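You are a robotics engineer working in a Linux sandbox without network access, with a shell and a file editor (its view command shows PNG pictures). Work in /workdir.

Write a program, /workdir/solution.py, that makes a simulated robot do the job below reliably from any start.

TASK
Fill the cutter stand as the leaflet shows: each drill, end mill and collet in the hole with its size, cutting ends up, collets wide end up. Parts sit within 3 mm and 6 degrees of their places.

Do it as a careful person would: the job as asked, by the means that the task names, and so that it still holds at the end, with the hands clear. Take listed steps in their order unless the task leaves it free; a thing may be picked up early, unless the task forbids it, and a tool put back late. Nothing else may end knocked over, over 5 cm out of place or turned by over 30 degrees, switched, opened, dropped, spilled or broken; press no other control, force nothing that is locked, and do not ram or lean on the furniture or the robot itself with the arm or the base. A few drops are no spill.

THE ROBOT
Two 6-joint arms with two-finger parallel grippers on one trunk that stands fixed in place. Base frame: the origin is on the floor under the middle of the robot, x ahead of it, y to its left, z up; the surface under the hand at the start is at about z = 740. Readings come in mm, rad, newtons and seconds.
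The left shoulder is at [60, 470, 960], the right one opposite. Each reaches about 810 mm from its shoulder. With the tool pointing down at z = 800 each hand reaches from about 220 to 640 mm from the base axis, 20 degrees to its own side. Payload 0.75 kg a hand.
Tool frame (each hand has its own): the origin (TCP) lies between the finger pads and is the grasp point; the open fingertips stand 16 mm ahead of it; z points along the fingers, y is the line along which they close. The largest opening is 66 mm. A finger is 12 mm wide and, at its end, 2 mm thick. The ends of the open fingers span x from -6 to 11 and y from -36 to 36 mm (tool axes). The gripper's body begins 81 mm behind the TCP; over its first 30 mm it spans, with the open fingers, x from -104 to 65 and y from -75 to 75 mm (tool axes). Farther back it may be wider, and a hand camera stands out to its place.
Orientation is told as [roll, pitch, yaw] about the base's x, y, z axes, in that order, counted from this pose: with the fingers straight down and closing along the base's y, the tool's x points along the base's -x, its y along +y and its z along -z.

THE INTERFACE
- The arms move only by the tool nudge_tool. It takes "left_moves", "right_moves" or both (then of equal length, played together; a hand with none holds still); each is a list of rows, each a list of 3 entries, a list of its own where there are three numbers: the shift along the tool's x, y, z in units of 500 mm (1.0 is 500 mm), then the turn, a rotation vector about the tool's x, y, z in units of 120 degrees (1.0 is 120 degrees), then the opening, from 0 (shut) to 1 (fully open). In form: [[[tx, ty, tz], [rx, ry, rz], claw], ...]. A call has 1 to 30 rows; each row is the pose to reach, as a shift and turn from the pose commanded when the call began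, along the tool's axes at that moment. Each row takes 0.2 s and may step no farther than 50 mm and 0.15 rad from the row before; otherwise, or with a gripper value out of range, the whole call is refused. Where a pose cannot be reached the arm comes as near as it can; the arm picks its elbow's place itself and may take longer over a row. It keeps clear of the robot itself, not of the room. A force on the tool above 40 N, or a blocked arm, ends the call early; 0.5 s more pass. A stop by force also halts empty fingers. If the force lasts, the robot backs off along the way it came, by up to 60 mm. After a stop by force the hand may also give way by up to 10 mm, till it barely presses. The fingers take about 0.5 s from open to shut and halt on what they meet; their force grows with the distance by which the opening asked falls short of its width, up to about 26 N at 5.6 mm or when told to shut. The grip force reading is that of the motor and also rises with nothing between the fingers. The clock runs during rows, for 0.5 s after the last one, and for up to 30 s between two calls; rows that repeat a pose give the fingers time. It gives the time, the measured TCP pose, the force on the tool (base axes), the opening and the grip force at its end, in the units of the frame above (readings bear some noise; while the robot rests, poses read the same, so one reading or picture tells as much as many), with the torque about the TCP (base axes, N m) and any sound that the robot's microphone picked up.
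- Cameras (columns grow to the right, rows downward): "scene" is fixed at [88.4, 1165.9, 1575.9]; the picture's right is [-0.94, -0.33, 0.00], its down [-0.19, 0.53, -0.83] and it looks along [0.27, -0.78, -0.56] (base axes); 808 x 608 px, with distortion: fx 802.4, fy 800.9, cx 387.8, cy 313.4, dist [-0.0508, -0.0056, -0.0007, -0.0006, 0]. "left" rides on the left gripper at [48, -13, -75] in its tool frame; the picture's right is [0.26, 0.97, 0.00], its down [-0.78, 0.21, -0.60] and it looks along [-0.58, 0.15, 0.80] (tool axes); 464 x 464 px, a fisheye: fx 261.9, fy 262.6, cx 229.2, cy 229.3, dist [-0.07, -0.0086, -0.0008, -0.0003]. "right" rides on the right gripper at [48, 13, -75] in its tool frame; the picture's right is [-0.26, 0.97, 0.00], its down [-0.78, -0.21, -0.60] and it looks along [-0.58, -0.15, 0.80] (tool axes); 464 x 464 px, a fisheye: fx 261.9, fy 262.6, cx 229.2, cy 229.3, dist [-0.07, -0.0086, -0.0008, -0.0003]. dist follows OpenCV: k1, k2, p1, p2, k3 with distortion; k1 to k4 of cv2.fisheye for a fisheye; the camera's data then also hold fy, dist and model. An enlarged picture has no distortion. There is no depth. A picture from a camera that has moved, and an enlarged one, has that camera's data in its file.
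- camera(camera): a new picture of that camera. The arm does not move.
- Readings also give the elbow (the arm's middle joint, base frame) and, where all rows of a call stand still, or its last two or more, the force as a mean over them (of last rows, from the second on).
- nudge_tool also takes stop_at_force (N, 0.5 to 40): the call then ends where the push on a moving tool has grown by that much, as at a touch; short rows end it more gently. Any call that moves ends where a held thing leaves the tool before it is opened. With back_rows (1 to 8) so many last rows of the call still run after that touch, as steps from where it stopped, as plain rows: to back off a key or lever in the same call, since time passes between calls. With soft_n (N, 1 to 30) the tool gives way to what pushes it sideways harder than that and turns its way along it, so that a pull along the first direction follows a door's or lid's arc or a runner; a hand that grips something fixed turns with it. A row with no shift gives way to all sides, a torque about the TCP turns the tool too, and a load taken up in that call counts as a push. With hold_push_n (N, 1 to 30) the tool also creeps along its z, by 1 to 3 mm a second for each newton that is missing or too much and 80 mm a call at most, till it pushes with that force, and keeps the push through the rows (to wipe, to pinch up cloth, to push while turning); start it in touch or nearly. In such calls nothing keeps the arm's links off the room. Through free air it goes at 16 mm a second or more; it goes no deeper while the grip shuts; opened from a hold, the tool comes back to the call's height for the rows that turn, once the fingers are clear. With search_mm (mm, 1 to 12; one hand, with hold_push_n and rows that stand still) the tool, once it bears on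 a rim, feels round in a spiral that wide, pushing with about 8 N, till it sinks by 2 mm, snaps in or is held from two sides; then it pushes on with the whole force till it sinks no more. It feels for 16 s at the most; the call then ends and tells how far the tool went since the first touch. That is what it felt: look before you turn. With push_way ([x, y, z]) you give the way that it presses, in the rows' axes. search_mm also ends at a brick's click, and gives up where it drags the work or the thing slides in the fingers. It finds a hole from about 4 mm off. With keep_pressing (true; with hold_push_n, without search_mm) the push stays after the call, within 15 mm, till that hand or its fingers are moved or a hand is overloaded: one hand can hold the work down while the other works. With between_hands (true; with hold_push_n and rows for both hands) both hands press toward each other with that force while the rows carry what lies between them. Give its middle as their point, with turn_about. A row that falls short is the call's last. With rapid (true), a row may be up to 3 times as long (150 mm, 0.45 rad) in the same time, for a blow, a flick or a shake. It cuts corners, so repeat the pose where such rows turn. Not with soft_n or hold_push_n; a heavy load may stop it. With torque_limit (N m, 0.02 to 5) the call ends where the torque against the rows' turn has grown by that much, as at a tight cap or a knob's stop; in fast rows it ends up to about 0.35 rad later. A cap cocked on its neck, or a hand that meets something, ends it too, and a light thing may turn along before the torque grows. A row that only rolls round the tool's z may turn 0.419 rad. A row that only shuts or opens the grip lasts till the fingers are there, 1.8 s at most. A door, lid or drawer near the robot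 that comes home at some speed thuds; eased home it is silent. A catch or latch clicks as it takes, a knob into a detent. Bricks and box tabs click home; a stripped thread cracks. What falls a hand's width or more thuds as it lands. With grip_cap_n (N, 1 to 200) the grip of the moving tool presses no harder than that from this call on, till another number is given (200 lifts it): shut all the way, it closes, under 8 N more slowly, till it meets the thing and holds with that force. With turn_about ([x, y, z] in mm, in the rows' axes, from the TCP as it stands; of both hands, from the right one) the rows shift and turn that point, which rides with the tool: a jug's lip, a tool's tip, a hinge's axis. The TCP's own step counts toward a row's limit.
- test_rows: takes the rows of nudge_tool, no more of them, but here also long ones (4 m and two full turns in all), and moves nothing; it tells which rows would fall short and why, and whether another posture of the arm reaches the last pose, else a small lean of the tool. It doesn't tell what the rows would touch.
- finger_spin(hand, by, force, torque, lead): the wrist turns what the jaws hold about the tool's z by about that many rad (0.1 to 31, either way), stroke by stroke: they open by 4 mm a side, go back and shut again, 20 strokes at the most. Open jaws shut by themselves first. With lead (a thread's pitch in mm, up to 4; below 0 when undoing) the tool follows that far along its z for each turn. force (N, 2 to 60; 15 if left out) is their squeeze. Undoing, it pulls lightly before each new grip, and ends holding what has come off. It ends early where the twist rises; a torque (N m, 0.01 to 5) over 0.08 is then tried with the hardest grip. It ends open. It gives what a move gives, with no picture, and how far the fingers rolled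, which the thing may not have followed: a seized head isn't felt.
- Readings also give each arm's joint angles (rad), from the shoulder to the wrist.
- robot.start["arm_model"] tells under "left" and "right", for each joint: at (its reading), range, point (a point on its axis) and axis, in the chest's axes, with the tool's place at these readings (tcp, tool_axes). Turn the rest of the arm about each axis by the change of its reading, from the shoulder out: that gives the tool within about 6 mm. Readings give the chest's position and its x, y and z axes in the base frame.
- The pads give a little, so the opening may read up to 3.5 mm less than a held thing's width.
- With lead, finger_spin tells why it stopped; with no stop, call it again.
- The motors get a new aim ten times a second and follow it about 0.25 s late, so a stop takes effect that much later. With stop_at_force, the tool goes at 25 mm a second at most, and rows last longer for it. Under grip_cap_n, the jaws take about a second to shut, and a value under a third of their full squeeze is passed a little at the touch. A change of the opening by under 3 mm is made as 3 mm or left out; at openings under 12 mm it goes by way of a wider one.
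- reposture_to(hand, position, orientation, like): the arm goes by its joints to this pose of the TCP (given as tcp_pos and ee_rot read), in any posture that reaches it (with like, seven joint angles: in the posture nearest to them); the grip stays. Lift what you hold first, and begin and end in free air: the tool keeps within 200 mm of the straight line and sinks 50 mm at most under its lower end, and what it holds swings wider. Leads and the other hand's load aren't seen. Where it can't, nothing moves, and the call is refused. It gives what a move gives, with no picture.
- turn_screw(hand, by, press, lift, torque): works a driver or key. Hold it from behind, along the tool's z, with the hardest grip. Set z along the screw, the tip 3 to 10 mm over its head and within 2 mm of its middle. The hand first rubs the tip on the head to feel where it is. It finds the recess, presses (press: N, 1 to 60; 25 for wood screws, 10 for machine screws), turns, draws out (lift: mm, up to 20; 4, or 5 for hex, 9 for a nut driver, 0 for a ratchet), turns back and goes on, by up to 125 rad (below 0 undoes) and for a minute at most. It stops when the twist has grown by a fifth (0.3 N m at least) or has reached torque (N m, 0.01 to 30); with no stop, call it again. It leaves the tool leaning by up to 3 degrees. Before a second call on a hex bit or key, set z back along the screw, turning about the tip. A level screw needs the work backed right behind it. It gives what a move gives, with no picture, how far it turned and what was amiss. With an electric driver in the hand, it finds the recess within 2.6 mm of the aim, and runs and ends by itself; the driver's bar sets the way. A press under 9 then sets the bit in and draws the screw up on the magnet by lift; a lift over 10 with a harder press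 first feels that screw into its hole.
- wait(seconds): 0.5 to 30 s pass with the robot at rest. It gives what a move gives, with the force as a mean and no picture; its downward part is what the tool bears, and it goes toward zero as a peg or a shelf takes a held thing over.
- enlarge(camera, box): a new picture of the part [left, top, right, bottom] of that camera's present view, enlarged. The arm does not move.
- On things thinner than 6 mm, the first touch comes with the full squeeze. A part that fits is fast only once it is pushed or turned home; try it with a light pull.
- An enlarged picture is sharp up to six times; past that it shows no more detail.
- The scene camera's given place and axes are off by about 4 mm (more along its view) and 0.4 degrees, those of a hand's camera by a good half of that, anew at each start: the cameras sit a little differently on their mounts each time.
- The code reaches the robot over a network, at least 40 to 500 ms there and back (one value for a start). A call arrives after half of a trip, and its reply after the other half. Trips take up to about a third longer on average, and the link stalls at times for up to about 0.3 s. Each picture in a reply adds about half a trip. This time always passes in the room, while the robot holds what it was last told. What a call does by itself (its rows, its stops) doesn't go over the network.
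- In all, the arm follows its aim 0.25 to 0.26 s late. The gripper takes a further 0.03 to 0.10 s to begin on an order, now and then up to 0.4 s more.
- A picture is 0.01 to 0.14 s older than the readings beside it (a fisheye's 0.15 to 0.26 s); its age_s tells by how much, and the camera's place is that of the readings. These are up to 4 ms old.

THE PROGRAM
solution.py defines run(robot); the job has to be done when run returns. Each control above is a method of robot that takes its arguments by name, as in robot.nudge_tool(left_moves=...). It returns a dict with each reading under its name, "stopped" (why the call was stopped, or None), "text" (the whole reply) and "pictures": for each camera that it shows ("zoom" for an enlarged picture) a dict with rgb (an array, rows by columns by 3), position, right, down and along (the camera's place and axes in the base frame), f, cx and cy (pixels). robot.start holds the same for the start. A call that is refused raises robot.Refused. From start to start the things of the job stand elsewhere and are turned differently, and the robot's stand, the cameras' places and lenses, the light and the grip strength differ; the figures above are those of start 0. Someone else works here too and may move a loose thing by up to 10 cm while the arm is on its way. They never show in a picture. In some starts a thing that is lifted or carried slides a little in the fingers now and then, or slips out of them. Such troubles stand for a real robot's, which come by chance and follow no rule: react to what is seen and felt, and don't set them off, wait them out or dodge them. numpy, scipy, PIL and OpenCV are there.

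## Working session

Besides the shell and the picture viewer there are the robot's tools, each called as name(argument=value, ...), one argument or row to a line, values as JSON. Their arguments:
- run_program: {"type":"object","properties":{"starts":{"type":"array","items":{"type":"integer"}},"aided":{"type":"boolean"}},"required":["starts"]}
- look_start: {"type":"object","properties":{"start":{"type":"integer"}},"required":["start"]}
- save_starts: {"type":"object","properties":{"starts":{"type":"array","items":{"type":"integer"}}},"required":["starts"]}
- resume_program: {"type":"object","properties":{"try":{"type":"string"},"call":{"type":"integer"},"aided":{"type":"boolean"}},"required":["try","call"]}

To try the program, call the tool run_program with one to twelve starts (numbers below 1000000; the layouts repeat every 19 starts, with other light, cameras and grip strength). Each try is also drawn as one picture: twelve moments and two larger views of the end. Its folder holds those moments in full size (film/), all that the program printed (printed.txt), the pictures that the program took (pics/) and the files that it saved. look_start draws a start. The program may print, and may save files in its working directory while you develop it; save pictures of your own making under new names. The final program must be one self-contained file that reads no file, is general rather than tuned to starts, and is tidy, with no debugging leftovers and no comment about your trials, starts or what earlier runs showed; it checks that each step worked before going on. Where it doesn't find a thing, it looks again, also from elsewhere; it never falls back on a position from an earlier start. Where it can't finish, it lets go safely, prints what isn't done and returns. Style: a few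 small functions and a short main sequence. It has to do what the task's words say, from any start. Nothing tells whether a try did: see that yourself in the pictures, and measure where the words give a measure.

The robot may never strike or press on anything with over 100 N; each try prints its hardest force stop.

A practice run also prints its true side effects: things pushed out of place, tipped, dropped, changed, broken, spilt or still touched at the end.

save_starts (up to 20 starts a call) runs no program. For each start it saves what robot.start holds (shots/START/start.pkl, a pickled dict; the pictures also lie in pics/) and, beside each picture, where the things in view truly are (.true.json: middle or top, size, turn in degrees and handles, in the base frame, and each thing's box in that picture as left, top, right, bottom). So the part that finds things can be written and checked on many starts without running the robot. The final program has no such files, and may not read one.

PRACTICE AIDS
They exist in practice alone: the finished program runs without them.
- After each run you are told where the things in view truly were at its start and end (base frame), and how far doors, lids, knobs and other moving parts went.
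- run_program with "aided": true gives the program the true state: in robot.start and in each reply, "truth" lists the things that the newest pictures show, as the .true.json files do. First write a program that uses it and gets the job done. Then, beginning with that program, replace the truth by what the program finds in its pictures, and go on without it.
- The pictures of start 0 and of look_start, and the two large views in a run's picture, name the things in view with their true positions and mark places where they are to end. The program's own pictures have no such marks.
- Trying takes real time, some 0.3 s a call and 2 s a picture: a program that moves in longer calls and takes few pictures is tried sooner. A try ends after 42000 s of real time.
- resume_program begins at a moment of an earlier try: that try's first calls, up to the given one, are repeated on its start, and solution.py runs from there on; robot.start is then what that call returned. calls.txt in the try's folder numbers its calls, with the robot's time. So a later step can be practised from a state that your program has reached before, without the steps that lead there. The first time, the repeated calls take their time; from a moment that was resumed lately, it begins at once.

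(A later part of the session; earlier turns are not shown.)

```bash
cd /workdir && ls . src dev runs && wc -l src/* && cat src/10_head.py src/20_geometry.py
```

```text
.:
dev
pics
runs
shots
solution.py
src
start0
v

dev:
__pycache__
base.py
build.py
core.py
exp.py
exp_drills.py
fit1.py
fit2.py
fit3.py
geo.py
glyphs.json
l6.py
loc.py
mont.py
rec.py
ref4.pkl
ref4b.pkl
shots.py
t1.py
t10.py
t11.py
t12.py
t2.py
t3.py
t4.py
t5.py
t6.py
t7.py
t8.py
t9.py

runs:
002_start4
003_start6
003_start9
004_start8
004_start9
005_start5
006_start9
007_start9
008_start9
009_start9
010_start9

src:
10_head.py
15_glyphs.py
20_geometry.py
30_pictures.py
32_board.py
35_room.py
40_arm.py
50_plan.py
55_setup.py
   35 src/10_head.py
   18 src/15_glyphs.py
  109 src/20_geometry.py
  110 src/30_pictures.py
   30 src/32_board.py
   86 src/35_room.py
  244 src/40_arm.py
  105 src/50_plan.py
   45 src/55_setup.py
  782 total
"""Fill the cutter stand as its leaflet shows: drills, then end mills, then collets.

Lengths are in mm. Places are told in the stand's frame: its origin is under the stand's middle,
on the mat, with x toward the drills' row, y toward the small sizes and z up.
"""
import functools
from dataclasses import dataclass

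import cv2
import numpy as np
from scipy.optimize import least_squares
from scipy.spatial.transform import Rotation

MAX_OPENING = 66.0
MAT_HEIGHT = 754.0

# The parts, named by kind and size, and the stand's holes
DRILL, MILL, COLLET = "drill", "end mill", "collet"
HOLES = {**{(DRILL, 6 + i): np.array([57.0, 111 - 37 * i, 50]) for i in range(7)},
         **{(MILL, 6 + 2 * i): np.array([7.0, 105 - 42 * i, 36]) for i in range(6)},
         **{(COLLET, 6 + 2 * i): np.array([-43.0, 105 - 42 * i, 22]) for i in range(6)}}
HOLE_DEPTH = {DRILL: 30.0, MILL: 20.0, COLLET: 15.0}
LENGTHS = dict(zip(HOLES, [93, 109, 117, 125, 133, 142, 151, 57, 63, 72, 83, 87, 92] + [34] * 6))
COLLET_RADIUS = 13.0
LABEL_OFFSET = np.array([-23.0, 0, 0])

# The board and what is fixed to it, as boxes (lowest corner, highest corner)
MAT = np.array([[-190, -405, -14], [130, 407, 0]], float)
STEPS = np.array([[[x, -135, 0], [x + 50, 135, top]] for x, top in ((-75, 22), (-25, 36), (25, 50))], float)
RAILS = {DRILL: np.array([[[x - 5, 162, 0], [x + 5, 405, 18]] for x in (-62.5, -2.5)]),
         MILL: np.array([[[x - 5, -399, 0], [x + 5, -167, 18]] for x in (21.5, 57.5)])}
TRAYS = np.array([[[x - 18, -372, 0], [x + 18, -179, 7]] for x in (-129, -64)], float)
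CLEATS = np.array([[[-20, y - 5, 0], [20, y + 5, 10]] for y in (-141, 141)]
                  + [[[-86, y - 20, 0], [-76, y + 20, 10]] for y in (-75, 75)], float)
WOOD = np.vstack([STEPS, *RAILS.values(), TRAYS, CLEATS])


# ---------------------------------------------------------------- geometry

EX, EY, EZ = np.eye(3)


def unit(v):
    return v / np.linalg.norm(v, axis=-1, keepdims=True)


def turn(axis, angle=1.0):
    """Rotation matrices for one or many rotation vectors axis * angle."""
    return Rotation.from_rotvec(np.asarray(angle, float)[..., None] * axis).as_matrix()


def turn_of(R):
    return Rotation.from_matrix(R).as_rotvec()


def pose(R, p):
    R, p = np.asarray(R, float), np.asarray(p, float)
    T = np.zeros(np.broadcast_shapes(R.shape[:-2], p.shape[:-1]) + (4, 4))
    T[..., :3, :3], T[..., :3, 3], T[..., 3, 3] = R, p, 1
    return T


def inverse(T):
    return np.linalg.inv(T)


def apply(T, points):
    """Points carried by a pose; many poses give one set of points each."""
    points = np.asarray(points, float)
    if points.ndim == 1:
        return T[..., :3, :3] @ points + T[..., :3, 3]
    return points @ np.swapaxes(T[..., :3, :3], -1, -2) + T[..., None, :3, 3]


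def shifted(T, by):
    return pose(T[..., :3, :3], T[..., :3, 3] + by)


def between(A, B, share):
    """Poses on the straight way from A to B."""
    R = turn(turn_of(B[:3, :3] @ A[:3, :3].T), share) @ A[:3, :3]
    return pose(R, A[:3, 3] + np.asarray(share)[..., None] * (B[:3, 3] - A[:3, 3]))


def facing(yaw, tilt, roll=0.0):
    """Tool axes (degrees): fingers down, rolled, tilted toward the heading yaw."""
    yaw, tilt, roll = np.radians(np.broadcast_arrays(yaw, tilt, roll))
    return turn(EZ, yaw) @ turn(EY, -tilt) @ turn(EZ, roll) @ np.diag([-1.0, 1, -1])


def choices(*ranges):
    return [a.ravel() for a in np.meshgrid(*ranges, indexing="ij")]


# ---------------------------------------------------------------- kinematics
# Joints: waist, shoulder and elbow pitch, forearm roll, wrist bend, tool roll.

TOOL_AXES = np.array([[0, 0, 1], [0, 1, 0], [-1, 0, 0.0]])


def link_axes(q):
    upper = turn(EZ, q[..., 0]) @ turn(EY, q[..., 1])
    fore = upper @ turn(EY, q[..., 2])
    rolled = fore @ turn(EX, q[..., 3])
    return upper, fore, rolled, rolled @ turn(EY, q[..., 4]) @ turn(EX, q[..., 5])


def forward(links, q):
    """The tool's pose as seen from the shoulder."""
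    upper, fore, _, hand = link_axes(q)
    return pose(hand @ TOOL_AXES,
                links[0] * upper[..., 0] + links[1] * fore[..., 0] + links[2] * hand[..., 0])


def backward(links, T):
    """Joint angles, elbow up; a pose out of reach gives a straight elbow."""
    wrist = T[..., :3, 3] - links[2] * T[..., :3, 2]
    far = np.linalg.norm(wrist, axis=-1)
    elbow = np.arccos(np.clip((far**2 - links[0]**2 - links[1]**2) / (2 * links[0] * links[1]), -1, 1))
    waist = np.arctan2(wrist[..., 1], wrist[..., 0])
    shoulder = -np.arcsin(wrist[..., 2] / far) - np.arctan2(
        links[1] * np.sin(elbow), links[0] + links[1] * np.cos(elbow))
    fore = turn(EZ, waist) @ turn(EY, shoulder + elbow)
    W = np.swapaxes(fore, -1, -2) @ T[..., :3, :3] @ TOOL_AXES.T
    return np.stack([waist, shoulder, elbow, np.arctan2(W[..., 1, 0], -W[..., 2, 0]),
                     np.arccos(np.clip(W[..., 0, 0], -1, 1)), np.arctan2(W[..., 0, 1], W[..., 0, 2])], -1)


def weight_torque(q):
    """Roughly what the arm's own weight does to each joint, in N m."""
    upper, fore, rolled, hand = link_axes(q)
    m3 = 0.9 * (90 * hand[..., 0] + 15 * hand[..., 2])
    m2 = m3 + 420 * fore[..., 0]
    m1 = m2 + 686 * upper[..., 0]
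    pairs = [(m1, EZ), (m1, upper[..., 1]), (m2, upper[..., 1]),
             (m3, fore[..., 0]), (m3, rolled[..., 1]), (m3, hand[..., 0])]
    return np.stack([(np.cross(m, -9.81e-3 * EZ) * axis).sum(-1) for m, axis in pairs], -1)


def joint_room(q):
    """How far (rad) the joints stay from their limits and from a straight elbow or wrist."""
    low = np.array([-2.6, -2.9, 0.2, -2.9, 0.25, -2.95])
    high = np.array([2.6, -0.17, 2.8, 2.9, 2.15, 2.95])
    return np.minimum(q - low, high - q).min(-1)
```

```bash
cd /workdir && cat src/30_pictures.py src/32_board.py src/35_room.py
```

```text
# ---------------------------------------------------------------- pictures

def camera_pose(picture):
    axes = np.array([picture["right"], picture["down"], picture["along"]]).T
    return pose(Rotation.from_matrix(axes).as_matrix(), picture["position"])


class View:
    """A picture with its lens and the place of its camera."""

    def __init__(self, picture, place):
        self.lens, self.place = picture, place
        self.rgb = picture["rgb"].astype(np.float32)
        self.centre = np.array([picture["cx"], picture["cy"]])
        self.focal = np.array([picture["f"], picture.get("fy", picture["f"])])

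    def pixels(self, points):
        return project(self.lens, apply(inverse(self.place), points))

    def rays(self, pixels):
        """Unit directions, in the camera's axes, of a hand camera's pixels."""
        xy = (pixels - self.centre) / self.focal
        if self.lens.get("model") == "fisheye":
            xy = cv2.fisheye.undistortPoints(xy.reshape(-1, 1, 2), np.eye(3), np.array(self.lens["dist"]))
            xy = xy.reshape(pixels.shape)
        return unit(np.concatenate([xy, np.ones_like(xy[..., :1])], -1))

    def sample(self, points, image=None):
        """The picture's values at a 2-d array of points in the room."""
        uv = self.pixels(points).astype(np.float32)
        return cv2.remap(self.rgb if image is None else image, uv[..., 0], uv[..., 1], cv2.INTER_LINEAR)

    def shows(self, points, border=4):
        uv, size = self.pixels(points), np.array(self.rgb.shape[1::-1])
        inside = ((uv > border) & (uv < size - 1 - border)).all(-1)
        if self.lens.get("model") == "fisheye":
            inside &= np.linalg.norm(uv - self.centre, axis=-1) < 0.53 * size[0]
        return inside


def project(lens, points):
    """Pixels of points given in the camera's axes."""
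    xy, depth = points[..., :2], points[..., 2:]
    k = lens.get("dist")
    if lens.get("model") == "fisheye":
        r = np.linalg.norm(xy, axis=-1, keepdims=True) + 1e-9
        a = np.minimum(np.arctan2(r, depth), 1.5)
        xy = xy / r * a * (1 + k[0] * a**2 + k[1] * a**4 + k[2] * a**6 + k[3] * a**8)
    else:
        xy = np.clip(xy / np.maximum(depth, 1e-3), -1.8, 1.8)
        if k is not None:
            r2 = (xy**2).sum(-1, keepdims=True)
            xy = xy * (1 + k[0] * r2 + k[1] * r2**2)
    return xy * [lens["f"], lens.get("fy", lens["f"])] + [lens["cx"], lens["cy"]]


def patch(centre, rows, columns, step):
    """A level grid of points as seen from above: rows run toward -x, columns toward -y."""
    x, y = np.meshgrid((rows / 2 - 0.5 - np.arange(rows)) * step,
                       (columns / 2 - 0.5 - np.arange(columns)) * step, indexing="ij")
    return np.dstack([x, y, 0 * x]) + centre


def vertex(a, b, c):
    """Where the parabola through three evenly spaced values peaks, from the middle one."""
    return np.clip(0.5 * (a - c) / np.minimum(a - 2 * b + c, -1e-9), -1, 1)


def best_match(image, template):
    """The template's shift from the image's middle (pixels, up and left) and its score."""
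    score = np.nan_to_num(cv2.matchTemplate(image, template, cv2.TM_CCOEFF_NORMED))
    i, j = np.unravel_index(score[1:-1, 1:-1].argmax(), np.array(score.shape) - 2) + np.array([1, 1])
    found = np.array([i + vertex(*score[i - 1:i + 2, j]), j + vertex(*score[i, j - 1:j + 2])])
    return (np.array(score.shape) - 1) / 2 - found, score[i, j]


@functools.cache
def label_image(size, blur):
    text = str(size)
    ink = np.zeros((32, 10 + 20 * len(text)), np.float32)
    for i, digit in enumerate(text):
        rows = [f"{int(GLYPHS[digit][k:k + 5], 16):020b}" for k in range(0, 140, 5)]
        left = 5 + 19.2 * i + 0.4 * (len(text) - 1)
        ink += cv2.warpAffine(np.array([list(map(int, r)) for r in rows], np.float32),
                              np.float32([[1, 0, left], [0, 1, 2]]), ink.shape[::-1])
    return cv2.GaussianBlur(1 - ink, (0, 0), blur)


def find_labels(view, reach):
    """The stand's size labels, sought within reach (mm): their places and where they appear."""
    red, pairs = np.ascontiguousarray(view.rgb[..., 0]), []
    for (_, size), hole in HOLES.items():
        place = hole + LABEL_OFFSET
        blur = 1.6 * np.linalg.norm(view.place[:3, 3] - place) / view.focal[0]
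        template = label_image(size, round(float(np.clip(blur, 1, 2.4)), 1))
        if view.shows(place, 12) and unit(view.place[:3, 3] - place)[2] > 0.3:
            grid = patch(place, *(np.array(template.shape) + 4 * round(reach)), 0.5)
            shift, score = best_match(view.sample(grid, red), template)
            if score > 0.72:
                pairs.append((place, place + np.append(shift / 2, 0)))
    if not pairs:
        return np.zeros((0, 3)), np.zeros((0, 3))
    places, seen = np.array(pairs).transpose(1, 0, 2)
    shift = seen - places
    allowed = 0.8 + 0.004 * reach * np.linalg.norm(places[:, None] - places, axis=2)
    agree = np.linalg.norm(shift[:, None] - shift, axis=2) < allowed
    keep = agree[agree.sum(1).argmax()]
    return places[keep], seen[keep]


# ---------------------------------------------------------------- finding the board

def greenness(rgb):
    """About 1 on the mat, 0 on grey things and -1 on wood."""
    return (rgb[..., 1] - rgb[..., 0]) / (rgb[..., 1] + rgb[..., 0] + 12) / 0.14


def within(points, boxes, margin=0.0):
    """Whether points lie over any of the boxes."""
    xy, boxes = points[..., None, :2], np.reshape(boxes, (-1, 2, 3))
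    return ((xy > boxes[:, 0, :2] - margin) & (xy < boxes[:, 1, :2] + margin)).all(-1).any(-1)


def find_board(view):
    """The stand's rough pose in the view's frame, from the mat's outline and the wood on it, and a score."""
    step, top = 5.0, STEPS[1, 1, 2]
    room = patch([520, 50, MAT_HEIGHT], 340, 380, step)
    low, high = (np.clip(greenness(view.sample(grid)), -1, 1) * view.shows(grid) for grid in (room, room + top * EZ))
    green, wood = np.float32(low > 0.45), np.float32(high < -0.45)
    best = (0, np.eye(4))
    for yaw in np.radians(np.arange(-45, 46, 1.5)):
        grid = patch([0, 0, 0], 181, 201, step) @ turn(EZ, yaw)
        mat = within(grid, MAT) & ~within(grid, WOOD)
        score = (cv2.matchTemplate(green, np.float32(mat * 2 - 1), cv2.TM_CCORR)
                 + cv2.matchTemplate(wood, np.float32(within(grid, STEPS)), cv2.TM_CCORR)) / mat.sum()
        i, j = np.unravel_index(score.argmax(), score.shape)
        best = max(best, (score[i, j], pose(turn(EZ, yaw), room[i + 90, j + 100])), key=lambda b: b[0])
    return best[1], best[0]


# ---------------------------------------------------------------- parts and free room

class Trouble(Exception):
    """A step did not work; it may be tried again after a new look."""


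@dataclass(eq=False)
class Part:
    kind: str
    size: int
    ends: np.ndarray = None  # middles of its foot and its top; None while its place is not known
    seated: bool = False

    def __str__(self):
        return f"{self.size} mm {self.kind}"

    @property
    def hole(self):
        return HOLES[self.kind, self.size]

    @property
    def length(self):
        return LENGTHS[self.kind, self.size]

    @property
    def radius(self):
        return COLLET_RADIUS if self.kind == COLLET else self.size / 2

    def lying(self, foot, axis):
        return np.array([foot, foot + self.length * axis])

    def home(self):
        return self.lying(self.hole - HOLE_DEPTH[self.kind] * EZ, EZ)


def axis_of(ends):
    return unit(ends[1] - ends[0])


@functools.cache
def hand_balls(sign, opening):
    """Balls (x, y, z, radius) that fill the fingers, the body, the cameras and the wrist."""
    balls = []
    for back in (1.5, 4, 7, 11, 16, 22, 29, 38, 49, 62, 78):
        half, r = 5.0 + 0.3 * back, min(1.0 + 0.21 * back, 14)
        for x in np.linspace(r - half, half - r, 4 if back < 12 else 3 if back < 30 else 2):
            balls += [(x, side * (opening / 2 + 0.05 * back + r), 16 - back, r) for side in (-1, 1)]
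    balls += [(x, y, -90, 14) for x in (-27, -5, 17) for y in np.linspace(-63, 63, 7)]
    balls += [(53, -13 * sign, -82, 17), (35, -13 * sign, -92, 14)]
    balls += [(x, y, -117, 27) for x in (-55, -76, -97) for y in (-14, 14)]
    return np.array(balls + [(0, 0, z, 42) for z in (-130, -165, -200)], float)


def rod_balls(ends, radius):
    count = int(np.linalg.norm(ends[1] - ends[0]) / max(radius, 5)) + 1
    inset = radius * axis_of(ends)
    return np.c_[np.linspace(ends[0] + inset, ends[1] - inset, count), np.full(count, radius)]


def box_distance(points, boxes):
    p = points[..., None, :]
    return np.linalg.norm(np.maximum(np.maximum(boxes[:, 0] - p, p - boxes[:, 1]), 0), axis=-1).min(-1)


def rod_distance(points, ends, radius):
    offset, axis = points - ends.mean(0), axis_of(ends)
    along = offset @ axis
    across = np.sqrt(np.maximum((offset**2).sum(-1) - along**2, 0))
    return np.hypot(np.maximum(np.abs(along) - np.linalg.norm(ends[1] - ends[0]) / 2, 0),
                    np.maximum(across - radius, 0))


def ball_gap(points, radii, balls):
    return (np.linalg.norm(points[..., None, :] - balls[:, :3], axis=-1) - balls[:, 3]).min(-1) - radii


def clearance(T, balls, rods):
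    """The least gap between balls that ride on the poses T and the table, board, leaflet and rods."""
    p = apply(T, balls[:, :3])
    leaflet = np.maximum.reduce([0.9 * (138 + 0.48 * (p[..., 2] + 14) - p[..., 0]),
                                 np.abs(p[..., 1]) - 240, p[..., 2] - 290])
    gaps = [p[..., 2] - MAT[0, 2], box_distance(p, np.vstack([WOOD, [MAT]])), leaflet]
    gaps += [rod_distance(p, ends, radius) for ends, radius in rods]
    return (np.min(gaps, axis=0) - balls[:, 3]).min(-1)
```

```bash
cd /workdir && cat src/40_arm.py src/50_plan.py src/55_setup.py
```

```text
# ---------------------------------------------------------------- an arm

# Spread of an arm's errors: shoulder shift and turn, joint zeros, joint flex, camera shift and turn.
ERROR_SPREAD = np.array([20, 20, 5, 0.004, 0.004, 0.05] + [1e-6, 0.02, 0.02, 0.04, 0.04, 0.04]
                        + [1e-6, 0.001, 0.002, 0.006, 0.006, 0.006] + [2.5, 2.5, 3.5, 0.004, 0.004, 0.004])
FRICTION_BAND = np.array([0.006, 0.012, 0.0068, 0.005, 0.0045, 0.005])
LAG_NOISE = np.array([0.0012, 0.0015, 0.002, 0.006, 0.003, 0.006])


class Arm:
    """One arm with its camera. Poses are true ones in the stand's frame, by a model fitted on the labels."""

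    def __init__(self, robot, side, parts):
        self.robot, self.side, self.parts, self.reply = robot, side, parts, robot.start
        self.sign = 1 if side == "left" else -1
        model = robot.start["arm_model"][side]
        points = np.array([model["point"][i] for i in (1, 3, 5)] + [model["tcp"]])
        self.links = np.linalg.norm(np.diff(points, axis=0), axis=1)
        self.shoulder = pose(np.eye(3), points[0] + np.round(robot.start["chest position"]))
        self.base = np.eye(4)
        self.errors = np.zeros(len(ERROR_SPREAD))
        self.mount, self.sightings = None, []
        self.command, self.opening = self.joints(), MAX_OPENING
        self.lag = np.array([0 * FRICTION_BAND, FRICTION_BAND]).T
        self.lag_doubt = np.array([np.diag([0.006**2, (band / 4) ** 2]) for band in FRICTION_BAND])
        self.other = None
        self.held, self.grasp = None, None  # the part in the fingers and its ends in the tool's frame

    # What the readings mean

    def reading(self, name):
        return self.reply[f"{self.side}_{name}"]

    def read_pose(self):
        R = Rotation.from_euler("xyz", self.reading("ee_rot")).as_matrix()
        return pose(R @ facing(0, 0), self.reading("tcp_pos"))

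    def joints(self):
        return backward(self.links, inverse(self.shoulder) @ self.read_pose())

    def root(self, errors):
        return self.base @ self.shoulder @ pose(turn(errors[3:6]), errors[:3])

    def tool(self, q=None, errors=None):
        """Where the tool truly is at these joint readings."""
        q = self.joints() if q is None else q
        e = self.errors if errors is None else errors
        return self.root(e) @ forward(self.links, q + e[6:12] + e[12:18] * weight_torque(q))

    def eye(self, errors=None):
        """The camera's pose in the tool's frame."""
        e = self.errors if errors is None else errors
        return self.mount @ pose(turn(e[21:24]), e[18:21])

    def solve(self, T):
        """The joint readings at which the tool truly has this pose."""
        q = backward(self.links, inverse(self.root(self.errors)) @ T) - self.errors[6:12]
        return q - self.errors[12:18] * weight_torque(q)

    def refit(self):
        """Fit the arm's errors to all labels that its camera has seen."""
        q = np.array([s[0] for s in self.sightings])
        which = np.concatenate([[i] * len(s[1]) for i, s in enumerate(self.sightings)])
        places, rays = (np.vstack([s[k] for s in self.sightings]) for k in (1, 2))

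        def misfit(x):
            errors = x * ERROR_SPREAD
            cameras = inverse(self.tool(q, errors) @ self.eye(errors))[which]
            miss = np.cross(rays, apply(cameras, places[:, None])[:, 0]).ravel() / 0.5
            return np.append(miss / (1 + miss**2 / 4) ** 0.25, x)

        self.errors = least_squares(misfit, self.errors / ERROR_SPREAD, method="lm", xtol=1e-4).x * ERROR_SPREAD

    # Looking

    def look(self):
        """A picture from the hand at rest."""
        self.reply = self.robot.wait(seconds=0.5)
        return self.view_of(self.robot.camera(camera=self.side)["pictures"][self.side])

    def zoom(self, points, least=80):
        """An enlarged picture of some points in the room."""
        lens = self.robot.start["pictures"][self.side]
        uv = project(lens, apply(inverse(self.tool() @ self.eye()), points))
        half = np.clip(np.ptp(uv, axis=0).max() / 2, least / 2, 150)
        middle = np.clip((uv.min(0) + uv.max(0)) / 2, half, np.array(lens["rgb"].shape[1::-1]) - half)
        box = [int(v) for v in (*(middle - half), *(middle + half))]
        return self.view_of(self.robot.enlarge(camera=self.side, box=box)["pictures"]["zoom"])

    def view_of(self, picture):
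        if self.mount is None:
            self.mount = inverse(self.read_pose()) @ camera_pose(picture)
        q = backward(self.links, inverse(self.shoulder) @ camera_pose(picture) @ inverse(self.mount))
        view = View(picture, self.tool(q) @ self.eye())
        view.q = q
        return view

    def learn(self, view, reaches=(3,), least=3):
        """Improve the model with the labels in a view; tells whether there were enough."""
        known, errors = self.sightings, self.errors
        for reach in reaches:
            places, seen = find_labels(view, reach)
            if len(places) < least:
                self.sightings, self.errors = known, errors
                break
            self.sightings = known + [(view.q, places, unit(apply(inverse(view.place), seen)))]
            self.refit()
            view.place = self.tool(view.q) @ self.eye()
        return self.sightings is not known

    # Free room

    def balls(self, opening=None):
        hand = hand_balls(self.sign, round(self.opening if opening is None else opening))
        return hand if self.held is None else np.vstack([hand, rod_balls(self.grasp, self.held.radius)])

    def obstacles(self, but=None):
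        """The parts that lie or stand about, as rods."""
        return [(p.ends, p.radius) for p in self.parts
                if p.ends is not None and p not in (but, self.held, self.other.held)]

    def gap_to_other(self, T, balls):
        theirs, place = self.other.balls(), self.other.tool()
        if np.linalg.norm(T[..., :3, 3] - place[:3, 3], axis=-1).min() > 450:
            return np.full(T.shape[:-2], np.inf)
        theirs = np.c_[apply(place, theirs[:, :3]), theirs[:, 3]]
        return ball_gap(apply(T, balls[:, :3]), balls[:, 3], theirs).min(-1)

    def leeway(self, q):
        T, balls = self.tool(q), self.balls()
        return np.minimum(clearance(T, balls, self.obstacles()), self.gap_to_other(T, balls))

    def is_free(self, start, end, margin):
        """Whether the way by the joints keeps the margin, or near its ends nearly as much room as they have."""
        far = np.linalg.norm(np.diff(self.tool(np.array([start, end]))[:, :3, 3], axis=0))
        far += 150 * np.abs(end - start).max()
        share = np.linspace(0, 1, int(far / 20) + 4)
        gaps = self.leeway(start + share[:, None] * (end - start))
        needed = np.minimum(gaps[0] - 1 + 0.08 * far * share, gaps[-1] - 1 + 0.08 * far * (1 - share))
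        return (gaps >= np.minimum(needed, margin)).all()

    def route(self, T, margin):
        """The shortest free way to a pose, as joint readings, by way of raised poses where need be."""
        def raised(T):
            back = unit((self.root(self.errors) - T)[:3, 3] * [1, 1, 0])
            q = self.solve(np.array([shifted(T, up * EZ + far * back) for up, far in (
                (0, 0), (50, 0), (40, 70), (110, 30), (100, 140), (190, 80), (230, 170))]))
            return [q[0], *q[1:][(joint_room(q[1:]) > 0) & (self.leeway(q[1:]) > margin)]]

        outs, ins = raised(self.tool()), raised(T)
        free_outs = [q for q in outs if q is outs[0] or self.is_free(outs[0], q, margin)]
        free_ins = [q for q in ins if q is ins[0] or self.is_free(q, ins[0], margin)]
        ways = [np.array([outs[0], a, b, ins[0]]) for a in free_outs for b in free_ins]
        for way in sorted(ways, key=lambda w: np.linalg.norm(np.diff(w, axis=0), axis=1).sum()):
            if self.is_free(way[1], way[2], margin):
                return way[1:]
        raise Trouble(f"the {self.side} arm finds no free way")

    # Moving

    def send(self, commands, **options):
        """Run rows of joint commands; a call that stops early raises Trouble."""
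        for first in range(0, len(commands), 30):
            chunk = np.array(commands[first:first + 30])
            steps = inverse(forward(self.links, self.command)) @ forward(self.links, chunk)
            rows = [[(T[:3, 3] / 500).tolist(), (np.degrees(turn_of(T[:3, :3])) / 120).tolist(),
                     float(self.opening / MAX_OPENING)] for T in steps]
            self.reply = self.other.reply = self.robot.nudge_tool(**{f"{self.side}_moves": rows}, **options)
            self.command = chunk[-1]
            if self.reply["stopped"]:
                self.command = self.joints() - self.lag[:, 0]
                self.lag_doubt[:, 0, 0] += 0.008**2
                raise Trouble(f"the {self.side} arm stopped: {self.reply['stopped']}")

    def follow(self, path, in_air=True):
        """Bring the joint readings along a path, leading each joint by what its friction holds back."""
        start = here = self.joints()
        middle, half = self.lag.T
        way, commands = np.zeros(6), []
        self.lag_doubt[:, 0, 0] += (0.004 * np.abs(path[-1] - start).max()) ** 2 + 0.0005**2
        for q in path:
            moves = np.abs(q - here) > 0.0004
            way = np.where(moves, np.sign(q - here), way)
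            if not commands:
                commands.append(here - middle + way * half)
            here = np.where(moves, q, here)
            commands.append(here - middle + way * half)
        self.send(self.in_small_steps(commands + commands[-1:] * 2 + [here - middle]))
        if in_air:
            self.learn_lag(way, self.joints() - start, self.joints() - here)

    def in_small_steps(self, commands):
        rows = [self.command]
        for q in commands:
            step = inverse(forward(self.links, rows[-1])) @ forward(self.links, q)
            count = max(np.linalg.norm(step[:3, 3]) / 42, np.linalg.norm(turn_of(step[:3, :3])) / 0.125)
            rows += list(np.linspace(rows[-1], q, int(count) + 2)[1:])
        return rows[1:]

    def learn_lag(self, way, moved, missed):
        """Update the middle and half width of each joint's friction band."""
        for j in np.flatnonzero(way):
            h = np.array([1, -way[j]])
            if abs(moved[j]) > 0.001 or missed[j] * way[j] < 0:
                gain = self.lag_doubt[j] @ h / (h @ self.lag_doubt[j] @ h + LAG_NOISE[j] ** 2)
                self.lag[j] += gain * missed[j]
                self.lag_doubt[j] -= np.outer(gain, h @ self.lag_doubt[j])

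    def swing(self, stops):
        """Go through some joint readings, starting and stopping gently."""
        path = [self.joints()]
        for end in stops:
            start = path[-1]
            poses = forward(self.links, np.linspace(start, end, 9))
            length = np.linalg.norm(np.diff(poses[:, :3, 3], axis=0), axis=1).sum()
            if np.abs(end - start).max() > 0.004:
                count = int(max(length / 26, np.abs(end - start).max() / 0.085)) + 3
                share = 0.5 - 0.5 * np.cos(np.linspace(0, np.pi, count + 1)[1:])
                path += list(start + share[:, None] * (end - start))
        if len(path) > 1:
            self.follow(path[1:])

    def go(self, T, margin=22.0):
        """Go to a pose, keeping clear of everything known."""
        self.swing(self.route(T, margin))

    def slide(self, T, step=6.0, in_air=True):
        """Go to a pose along a straight line."""
        start = self.tool()
        length = np.linalg.norm((T - start)[:3, 3]) + 150 * np.linalg.norm(turn_of(T[:3, :3] @ start[:3, :3].T))
        count = int(length / step) + 2
        self.follow(self.solve(between(start, T, np.arange(1, count + 1) / count)), in_air)

    def grip(self, opening):
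        self.opening = float(np.clip(opening, 0, MAX_OPENING))
        self.send([self.command] * 4)

    def rest_joints(self):
        return backward(self.links, pose(facing(0, 0), [270, 0, 90]))

    def park(self):
        self.go(self.tool(self.rest_joints()))


# ---------------------------------------------------------------- choosing grasps and poses

PAD_POINT = np.array([0, 0, 5.0])


def grasp_of(part, reach, lean):
    """A part's ends in the tool's frame: held `reach` from its foot, the fingers leaning toward the foot."""
    axis = -np.array([np.cos(np.radians(lean)), 0, np.sin(np.radians(lean))])
    return part.lying(PAD_POINT - reach * axis, axis)


def frame_of(ends, side):
    x = axis_of(ends)
    z = unit(np.cross(x, side))
    return pose(np.array([x, np.cross(z, x), z]).T, ends[0])


def holding(ends, grasp, spin):
    """The tool poses at which a part so grasped has these ends; spin (degrees) turns the hand round it."""
    axis = axis_of(ends)
    side = EY if abs(axis[2]) > 0.9 else np.cross(EZ, axis)
    return frame_of(ends, side) @ pose(turn(EX, np.radians(spin)), np.zeros(3)) @ inverse(frame_of(grasp, EY))


def rating(arm, stages, opening, enough, but=None):
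    """Above 0 where the arm can take all the poses of a move; 1 with room to spare in joints and around."""
    score = np.min([joint_room(arm.solve(T)) for T in stages], axis=0) / 0.2
    fit = np.flatnonzero(score > 0)
    if len(fit):
        balls, rods = hand_balls(arm.sign, round(opening)), arm.obstacles(but)
        gap = np.min([clearance(T[fit], balls, rods) for T in stages], axis=0) / enough - 0.15
        score[fit] = np.minimum(np.minimum(score[fit], gap), 1) + 0.05 * np.clip(np.minimum(score[fit], gap), 0, 2)
    return score


def pick_opening(part):
    return 2 * part.radius + 13


def release_opening(part):
    return 2 * part.radius + (8 if part.kind == COLLET else 11)


def pick_pose(arm, part, grasp):
    """The best pose for taking a part with this grasp, and its rating."""
    upright = abs(axis_of(part.ends)[2]) > 0.9
    spin = np.arange(-120, 121, 10.0) if upright else np.arange(-30, 31, 5.0)
    T = holding(part.ends, grasp, spin)
    score = rating(arm, [T, shifted(T, 15 * EZ), shifted(T, 40 * EZ)], pick_opening(part), 4.0, part)
    score -= np.abs(spin) * (0.0005 if upright else 0.008)
    return T[score.argmax()], score.max()


def put_pose(arm, part, grasp, ends):
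    """The best pose for standing a part so grasped at these ends, and its rating."""
    spin = np.arange(-90, 91, 5.0)
    T = holding(ends, grasp, spin)
    stages = [T, shifted(T, (HOLE_DEPTH[part.kind] + 14) * EZ), shifted(T, -35 * T[:, :3, 2])]
    score = rating(arm, stages, release_opening(part), 4.0 if part.kind == COLLET else 8.0, part)
    score -= np.abs(spin) * 0.001
    return T[score.argmax()], score.max()


def grasps(part):
    """Grasps with which a part can be stood in its hole."""
    if part.kind == COLLET:
        return [grasp_of(part, 31, 90 - tilt) for tilt in (10, 20, 30, 40, 50)]
    reaches = (44, 50, 56, 62, 70) if part.kind == DRILL else part.length - np.array([8, 13, 18])
    return [grasp_of(part, reach, lean) for reach in reaches for lean in (24, 28, 32, 36, 42)]


def passing_grasps(part):
    """Grasps near a cutter's foot that leave room for the other hand."""
    return [grasp_of(part, part.length / 2 - back, lean) for back in (5, 2) for lean in (-20, -30, -10, -40, 0)]


def hand_gaps(giver, taker, grasp, turns):
    """The room between the two hands on one part, for each turn (degrees) of the taker round it."""
    T = holding(giver.grasp, grasp, turns)
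    balls = hand_balls(taker.sign, round(pick_opening(giver.held)))
    theirs = hand_balls(giver.sign, round(release_opening(giver.held)))
    return ball_gap(apply(T, balls[:, :3]), balls[:, 3], theirs).min(-1)


def meeting(giver, taker, grasp):
    """The giver's pose, and the taker's as seen from the giver, for handing a part over low above the mat."""
    spin = np.arange(0, 360, 15.0)
    offers = holding(giver.grasp, grasp, spin)
    gaps = np.clip(hand_gaps(giver, taker, grasp, spin) / 8 - 0.2, -1, 1)
    middle = np.clip((giver.root(giver.errors) + taker.root(taker.errors))[1, 3] / 2, -100, 100)
    yaw, tilt, roll, x, y, z = choices(giver.sign * np.arange(-110, -19, 15), np.arange(30, 91, 15),
                                       np.arange(-120, 121, 20), [-120], middle + np.array([-60, 0]), [140, 190])
    G = pose(facing(yaw, tilt, roll), np.c_[x, y, z])
    T = G[:, None] @ offers[gaps > 0]
    rooms = [np.minimum(joint_room(arm.solve(P)), joint_room(arm.solve(shifted(P, -60 * P[..., :3, 2]))))
             for arm, P in ((giver, G[:, None]), (taker, T))]
    score = np.minimum(np.minimum(*rooms) / 0.3, gaps[gaps > 0]) - (np.abs(roll) / 600 + z / 500)[:, None]
    for i, k in zip(*np.unravel_index(np.argsort(-score, axis=None)[:300], score.shape)):
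        if min(rooms[0][i, 0], rooms[1][i, k]) > 0 and all(
                clearance(np.array([P, shifted(P, -60 * P[:3, 2])]), arm.balls(), arm.obstacles()).min() > 28
                for arm, P in ((giver, G[i]), (taker, T[i, k]))):
            return G[i], offers[gaps > 0][k]
    raise Trouble("the hands cannot meet")


# ---------------------------------------------------------------- getting to know the place

def locate_board(robot, arms):
    """Move the arms out of the view and find the board in the scene camera's picture."""
    for arm in arms:
        arm.swing([arm.solve(shifted(arm.tool(), max(0, 1060 - arm.tool()[2, 3]) * EZ)), arm.rest_joints()])
    for _ in range(3):
        picture = robot.camera(camera="scene")["pictures"]["scene"]
        stand, score = find_board(View(picture, camera_pose(picture)))
        if score > 0.4:
            for arm in arms:
                arm.base = inverse(stand)
            return
    raise Trouble("the board is not to be seen")


def label_views(arm, count):
    """Poses that look at the stand from postures as unlike each other as can be."""
    yaw, tilt, roll, y, height = choices(np.arange(-70, 71, 20), [-20, 0, 20, 40], [-30, 0, 30], [-70, 0, 70], [120, 180])
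    R = facing(yaw, tilt, roll)
    sight = R @ [0.05, 0, 1]
    T = pose(R, np.c_[0 * y - 20, y, 0 * y + 36] + sight / np.minimum(sight[:, 2:], -0.3) * height[:, None])
    q = arm.solve(T)
    fit = (joint_room(q) > 0.15) & (T[:, 0, 3] < 20) & (np.abs(q[:, 3]) < 1.7) & (np.abs(q[:, 5]) < 2.2)
    fit[fit] = clearance(T[fit], arm.balls(), []) > 45
    plain = np.abs(tilt - 10) + np.abs(roll) + 0.3 * np.abs(yaw) + 0.1 * np.abs(y) - 0.2 * height
    T, q, chosen = T[fit], q[fit], [plain[fit].argmin()]
    while len(chosen) < count:
        chosen.append(np.linalg.norm((q[:, None] - q[chosen]) * [2, 2, 1, 1, 1, 0.7], axis=2).min(1).argmax())
    return T[chosen]


def calibrate(arm):
    """Learn from the stand's labels where the hand truly is when the motors tell a pose."""
    for T in label_views(arm, 14):
        arm.go(T, margin=40)
        view = arm.look()
        if not (len(arm.sightings) > 2 and arm.learn(view, (8, 3), 5)):
            arm.learn(view, (32, 8, 3), 6)
        if len(arm.sightings) == 9:
            return
    if len(arm.sightings) < 6:
        raise Trouble(f"the {arm.side} hand cannot read the stand's labels")
```

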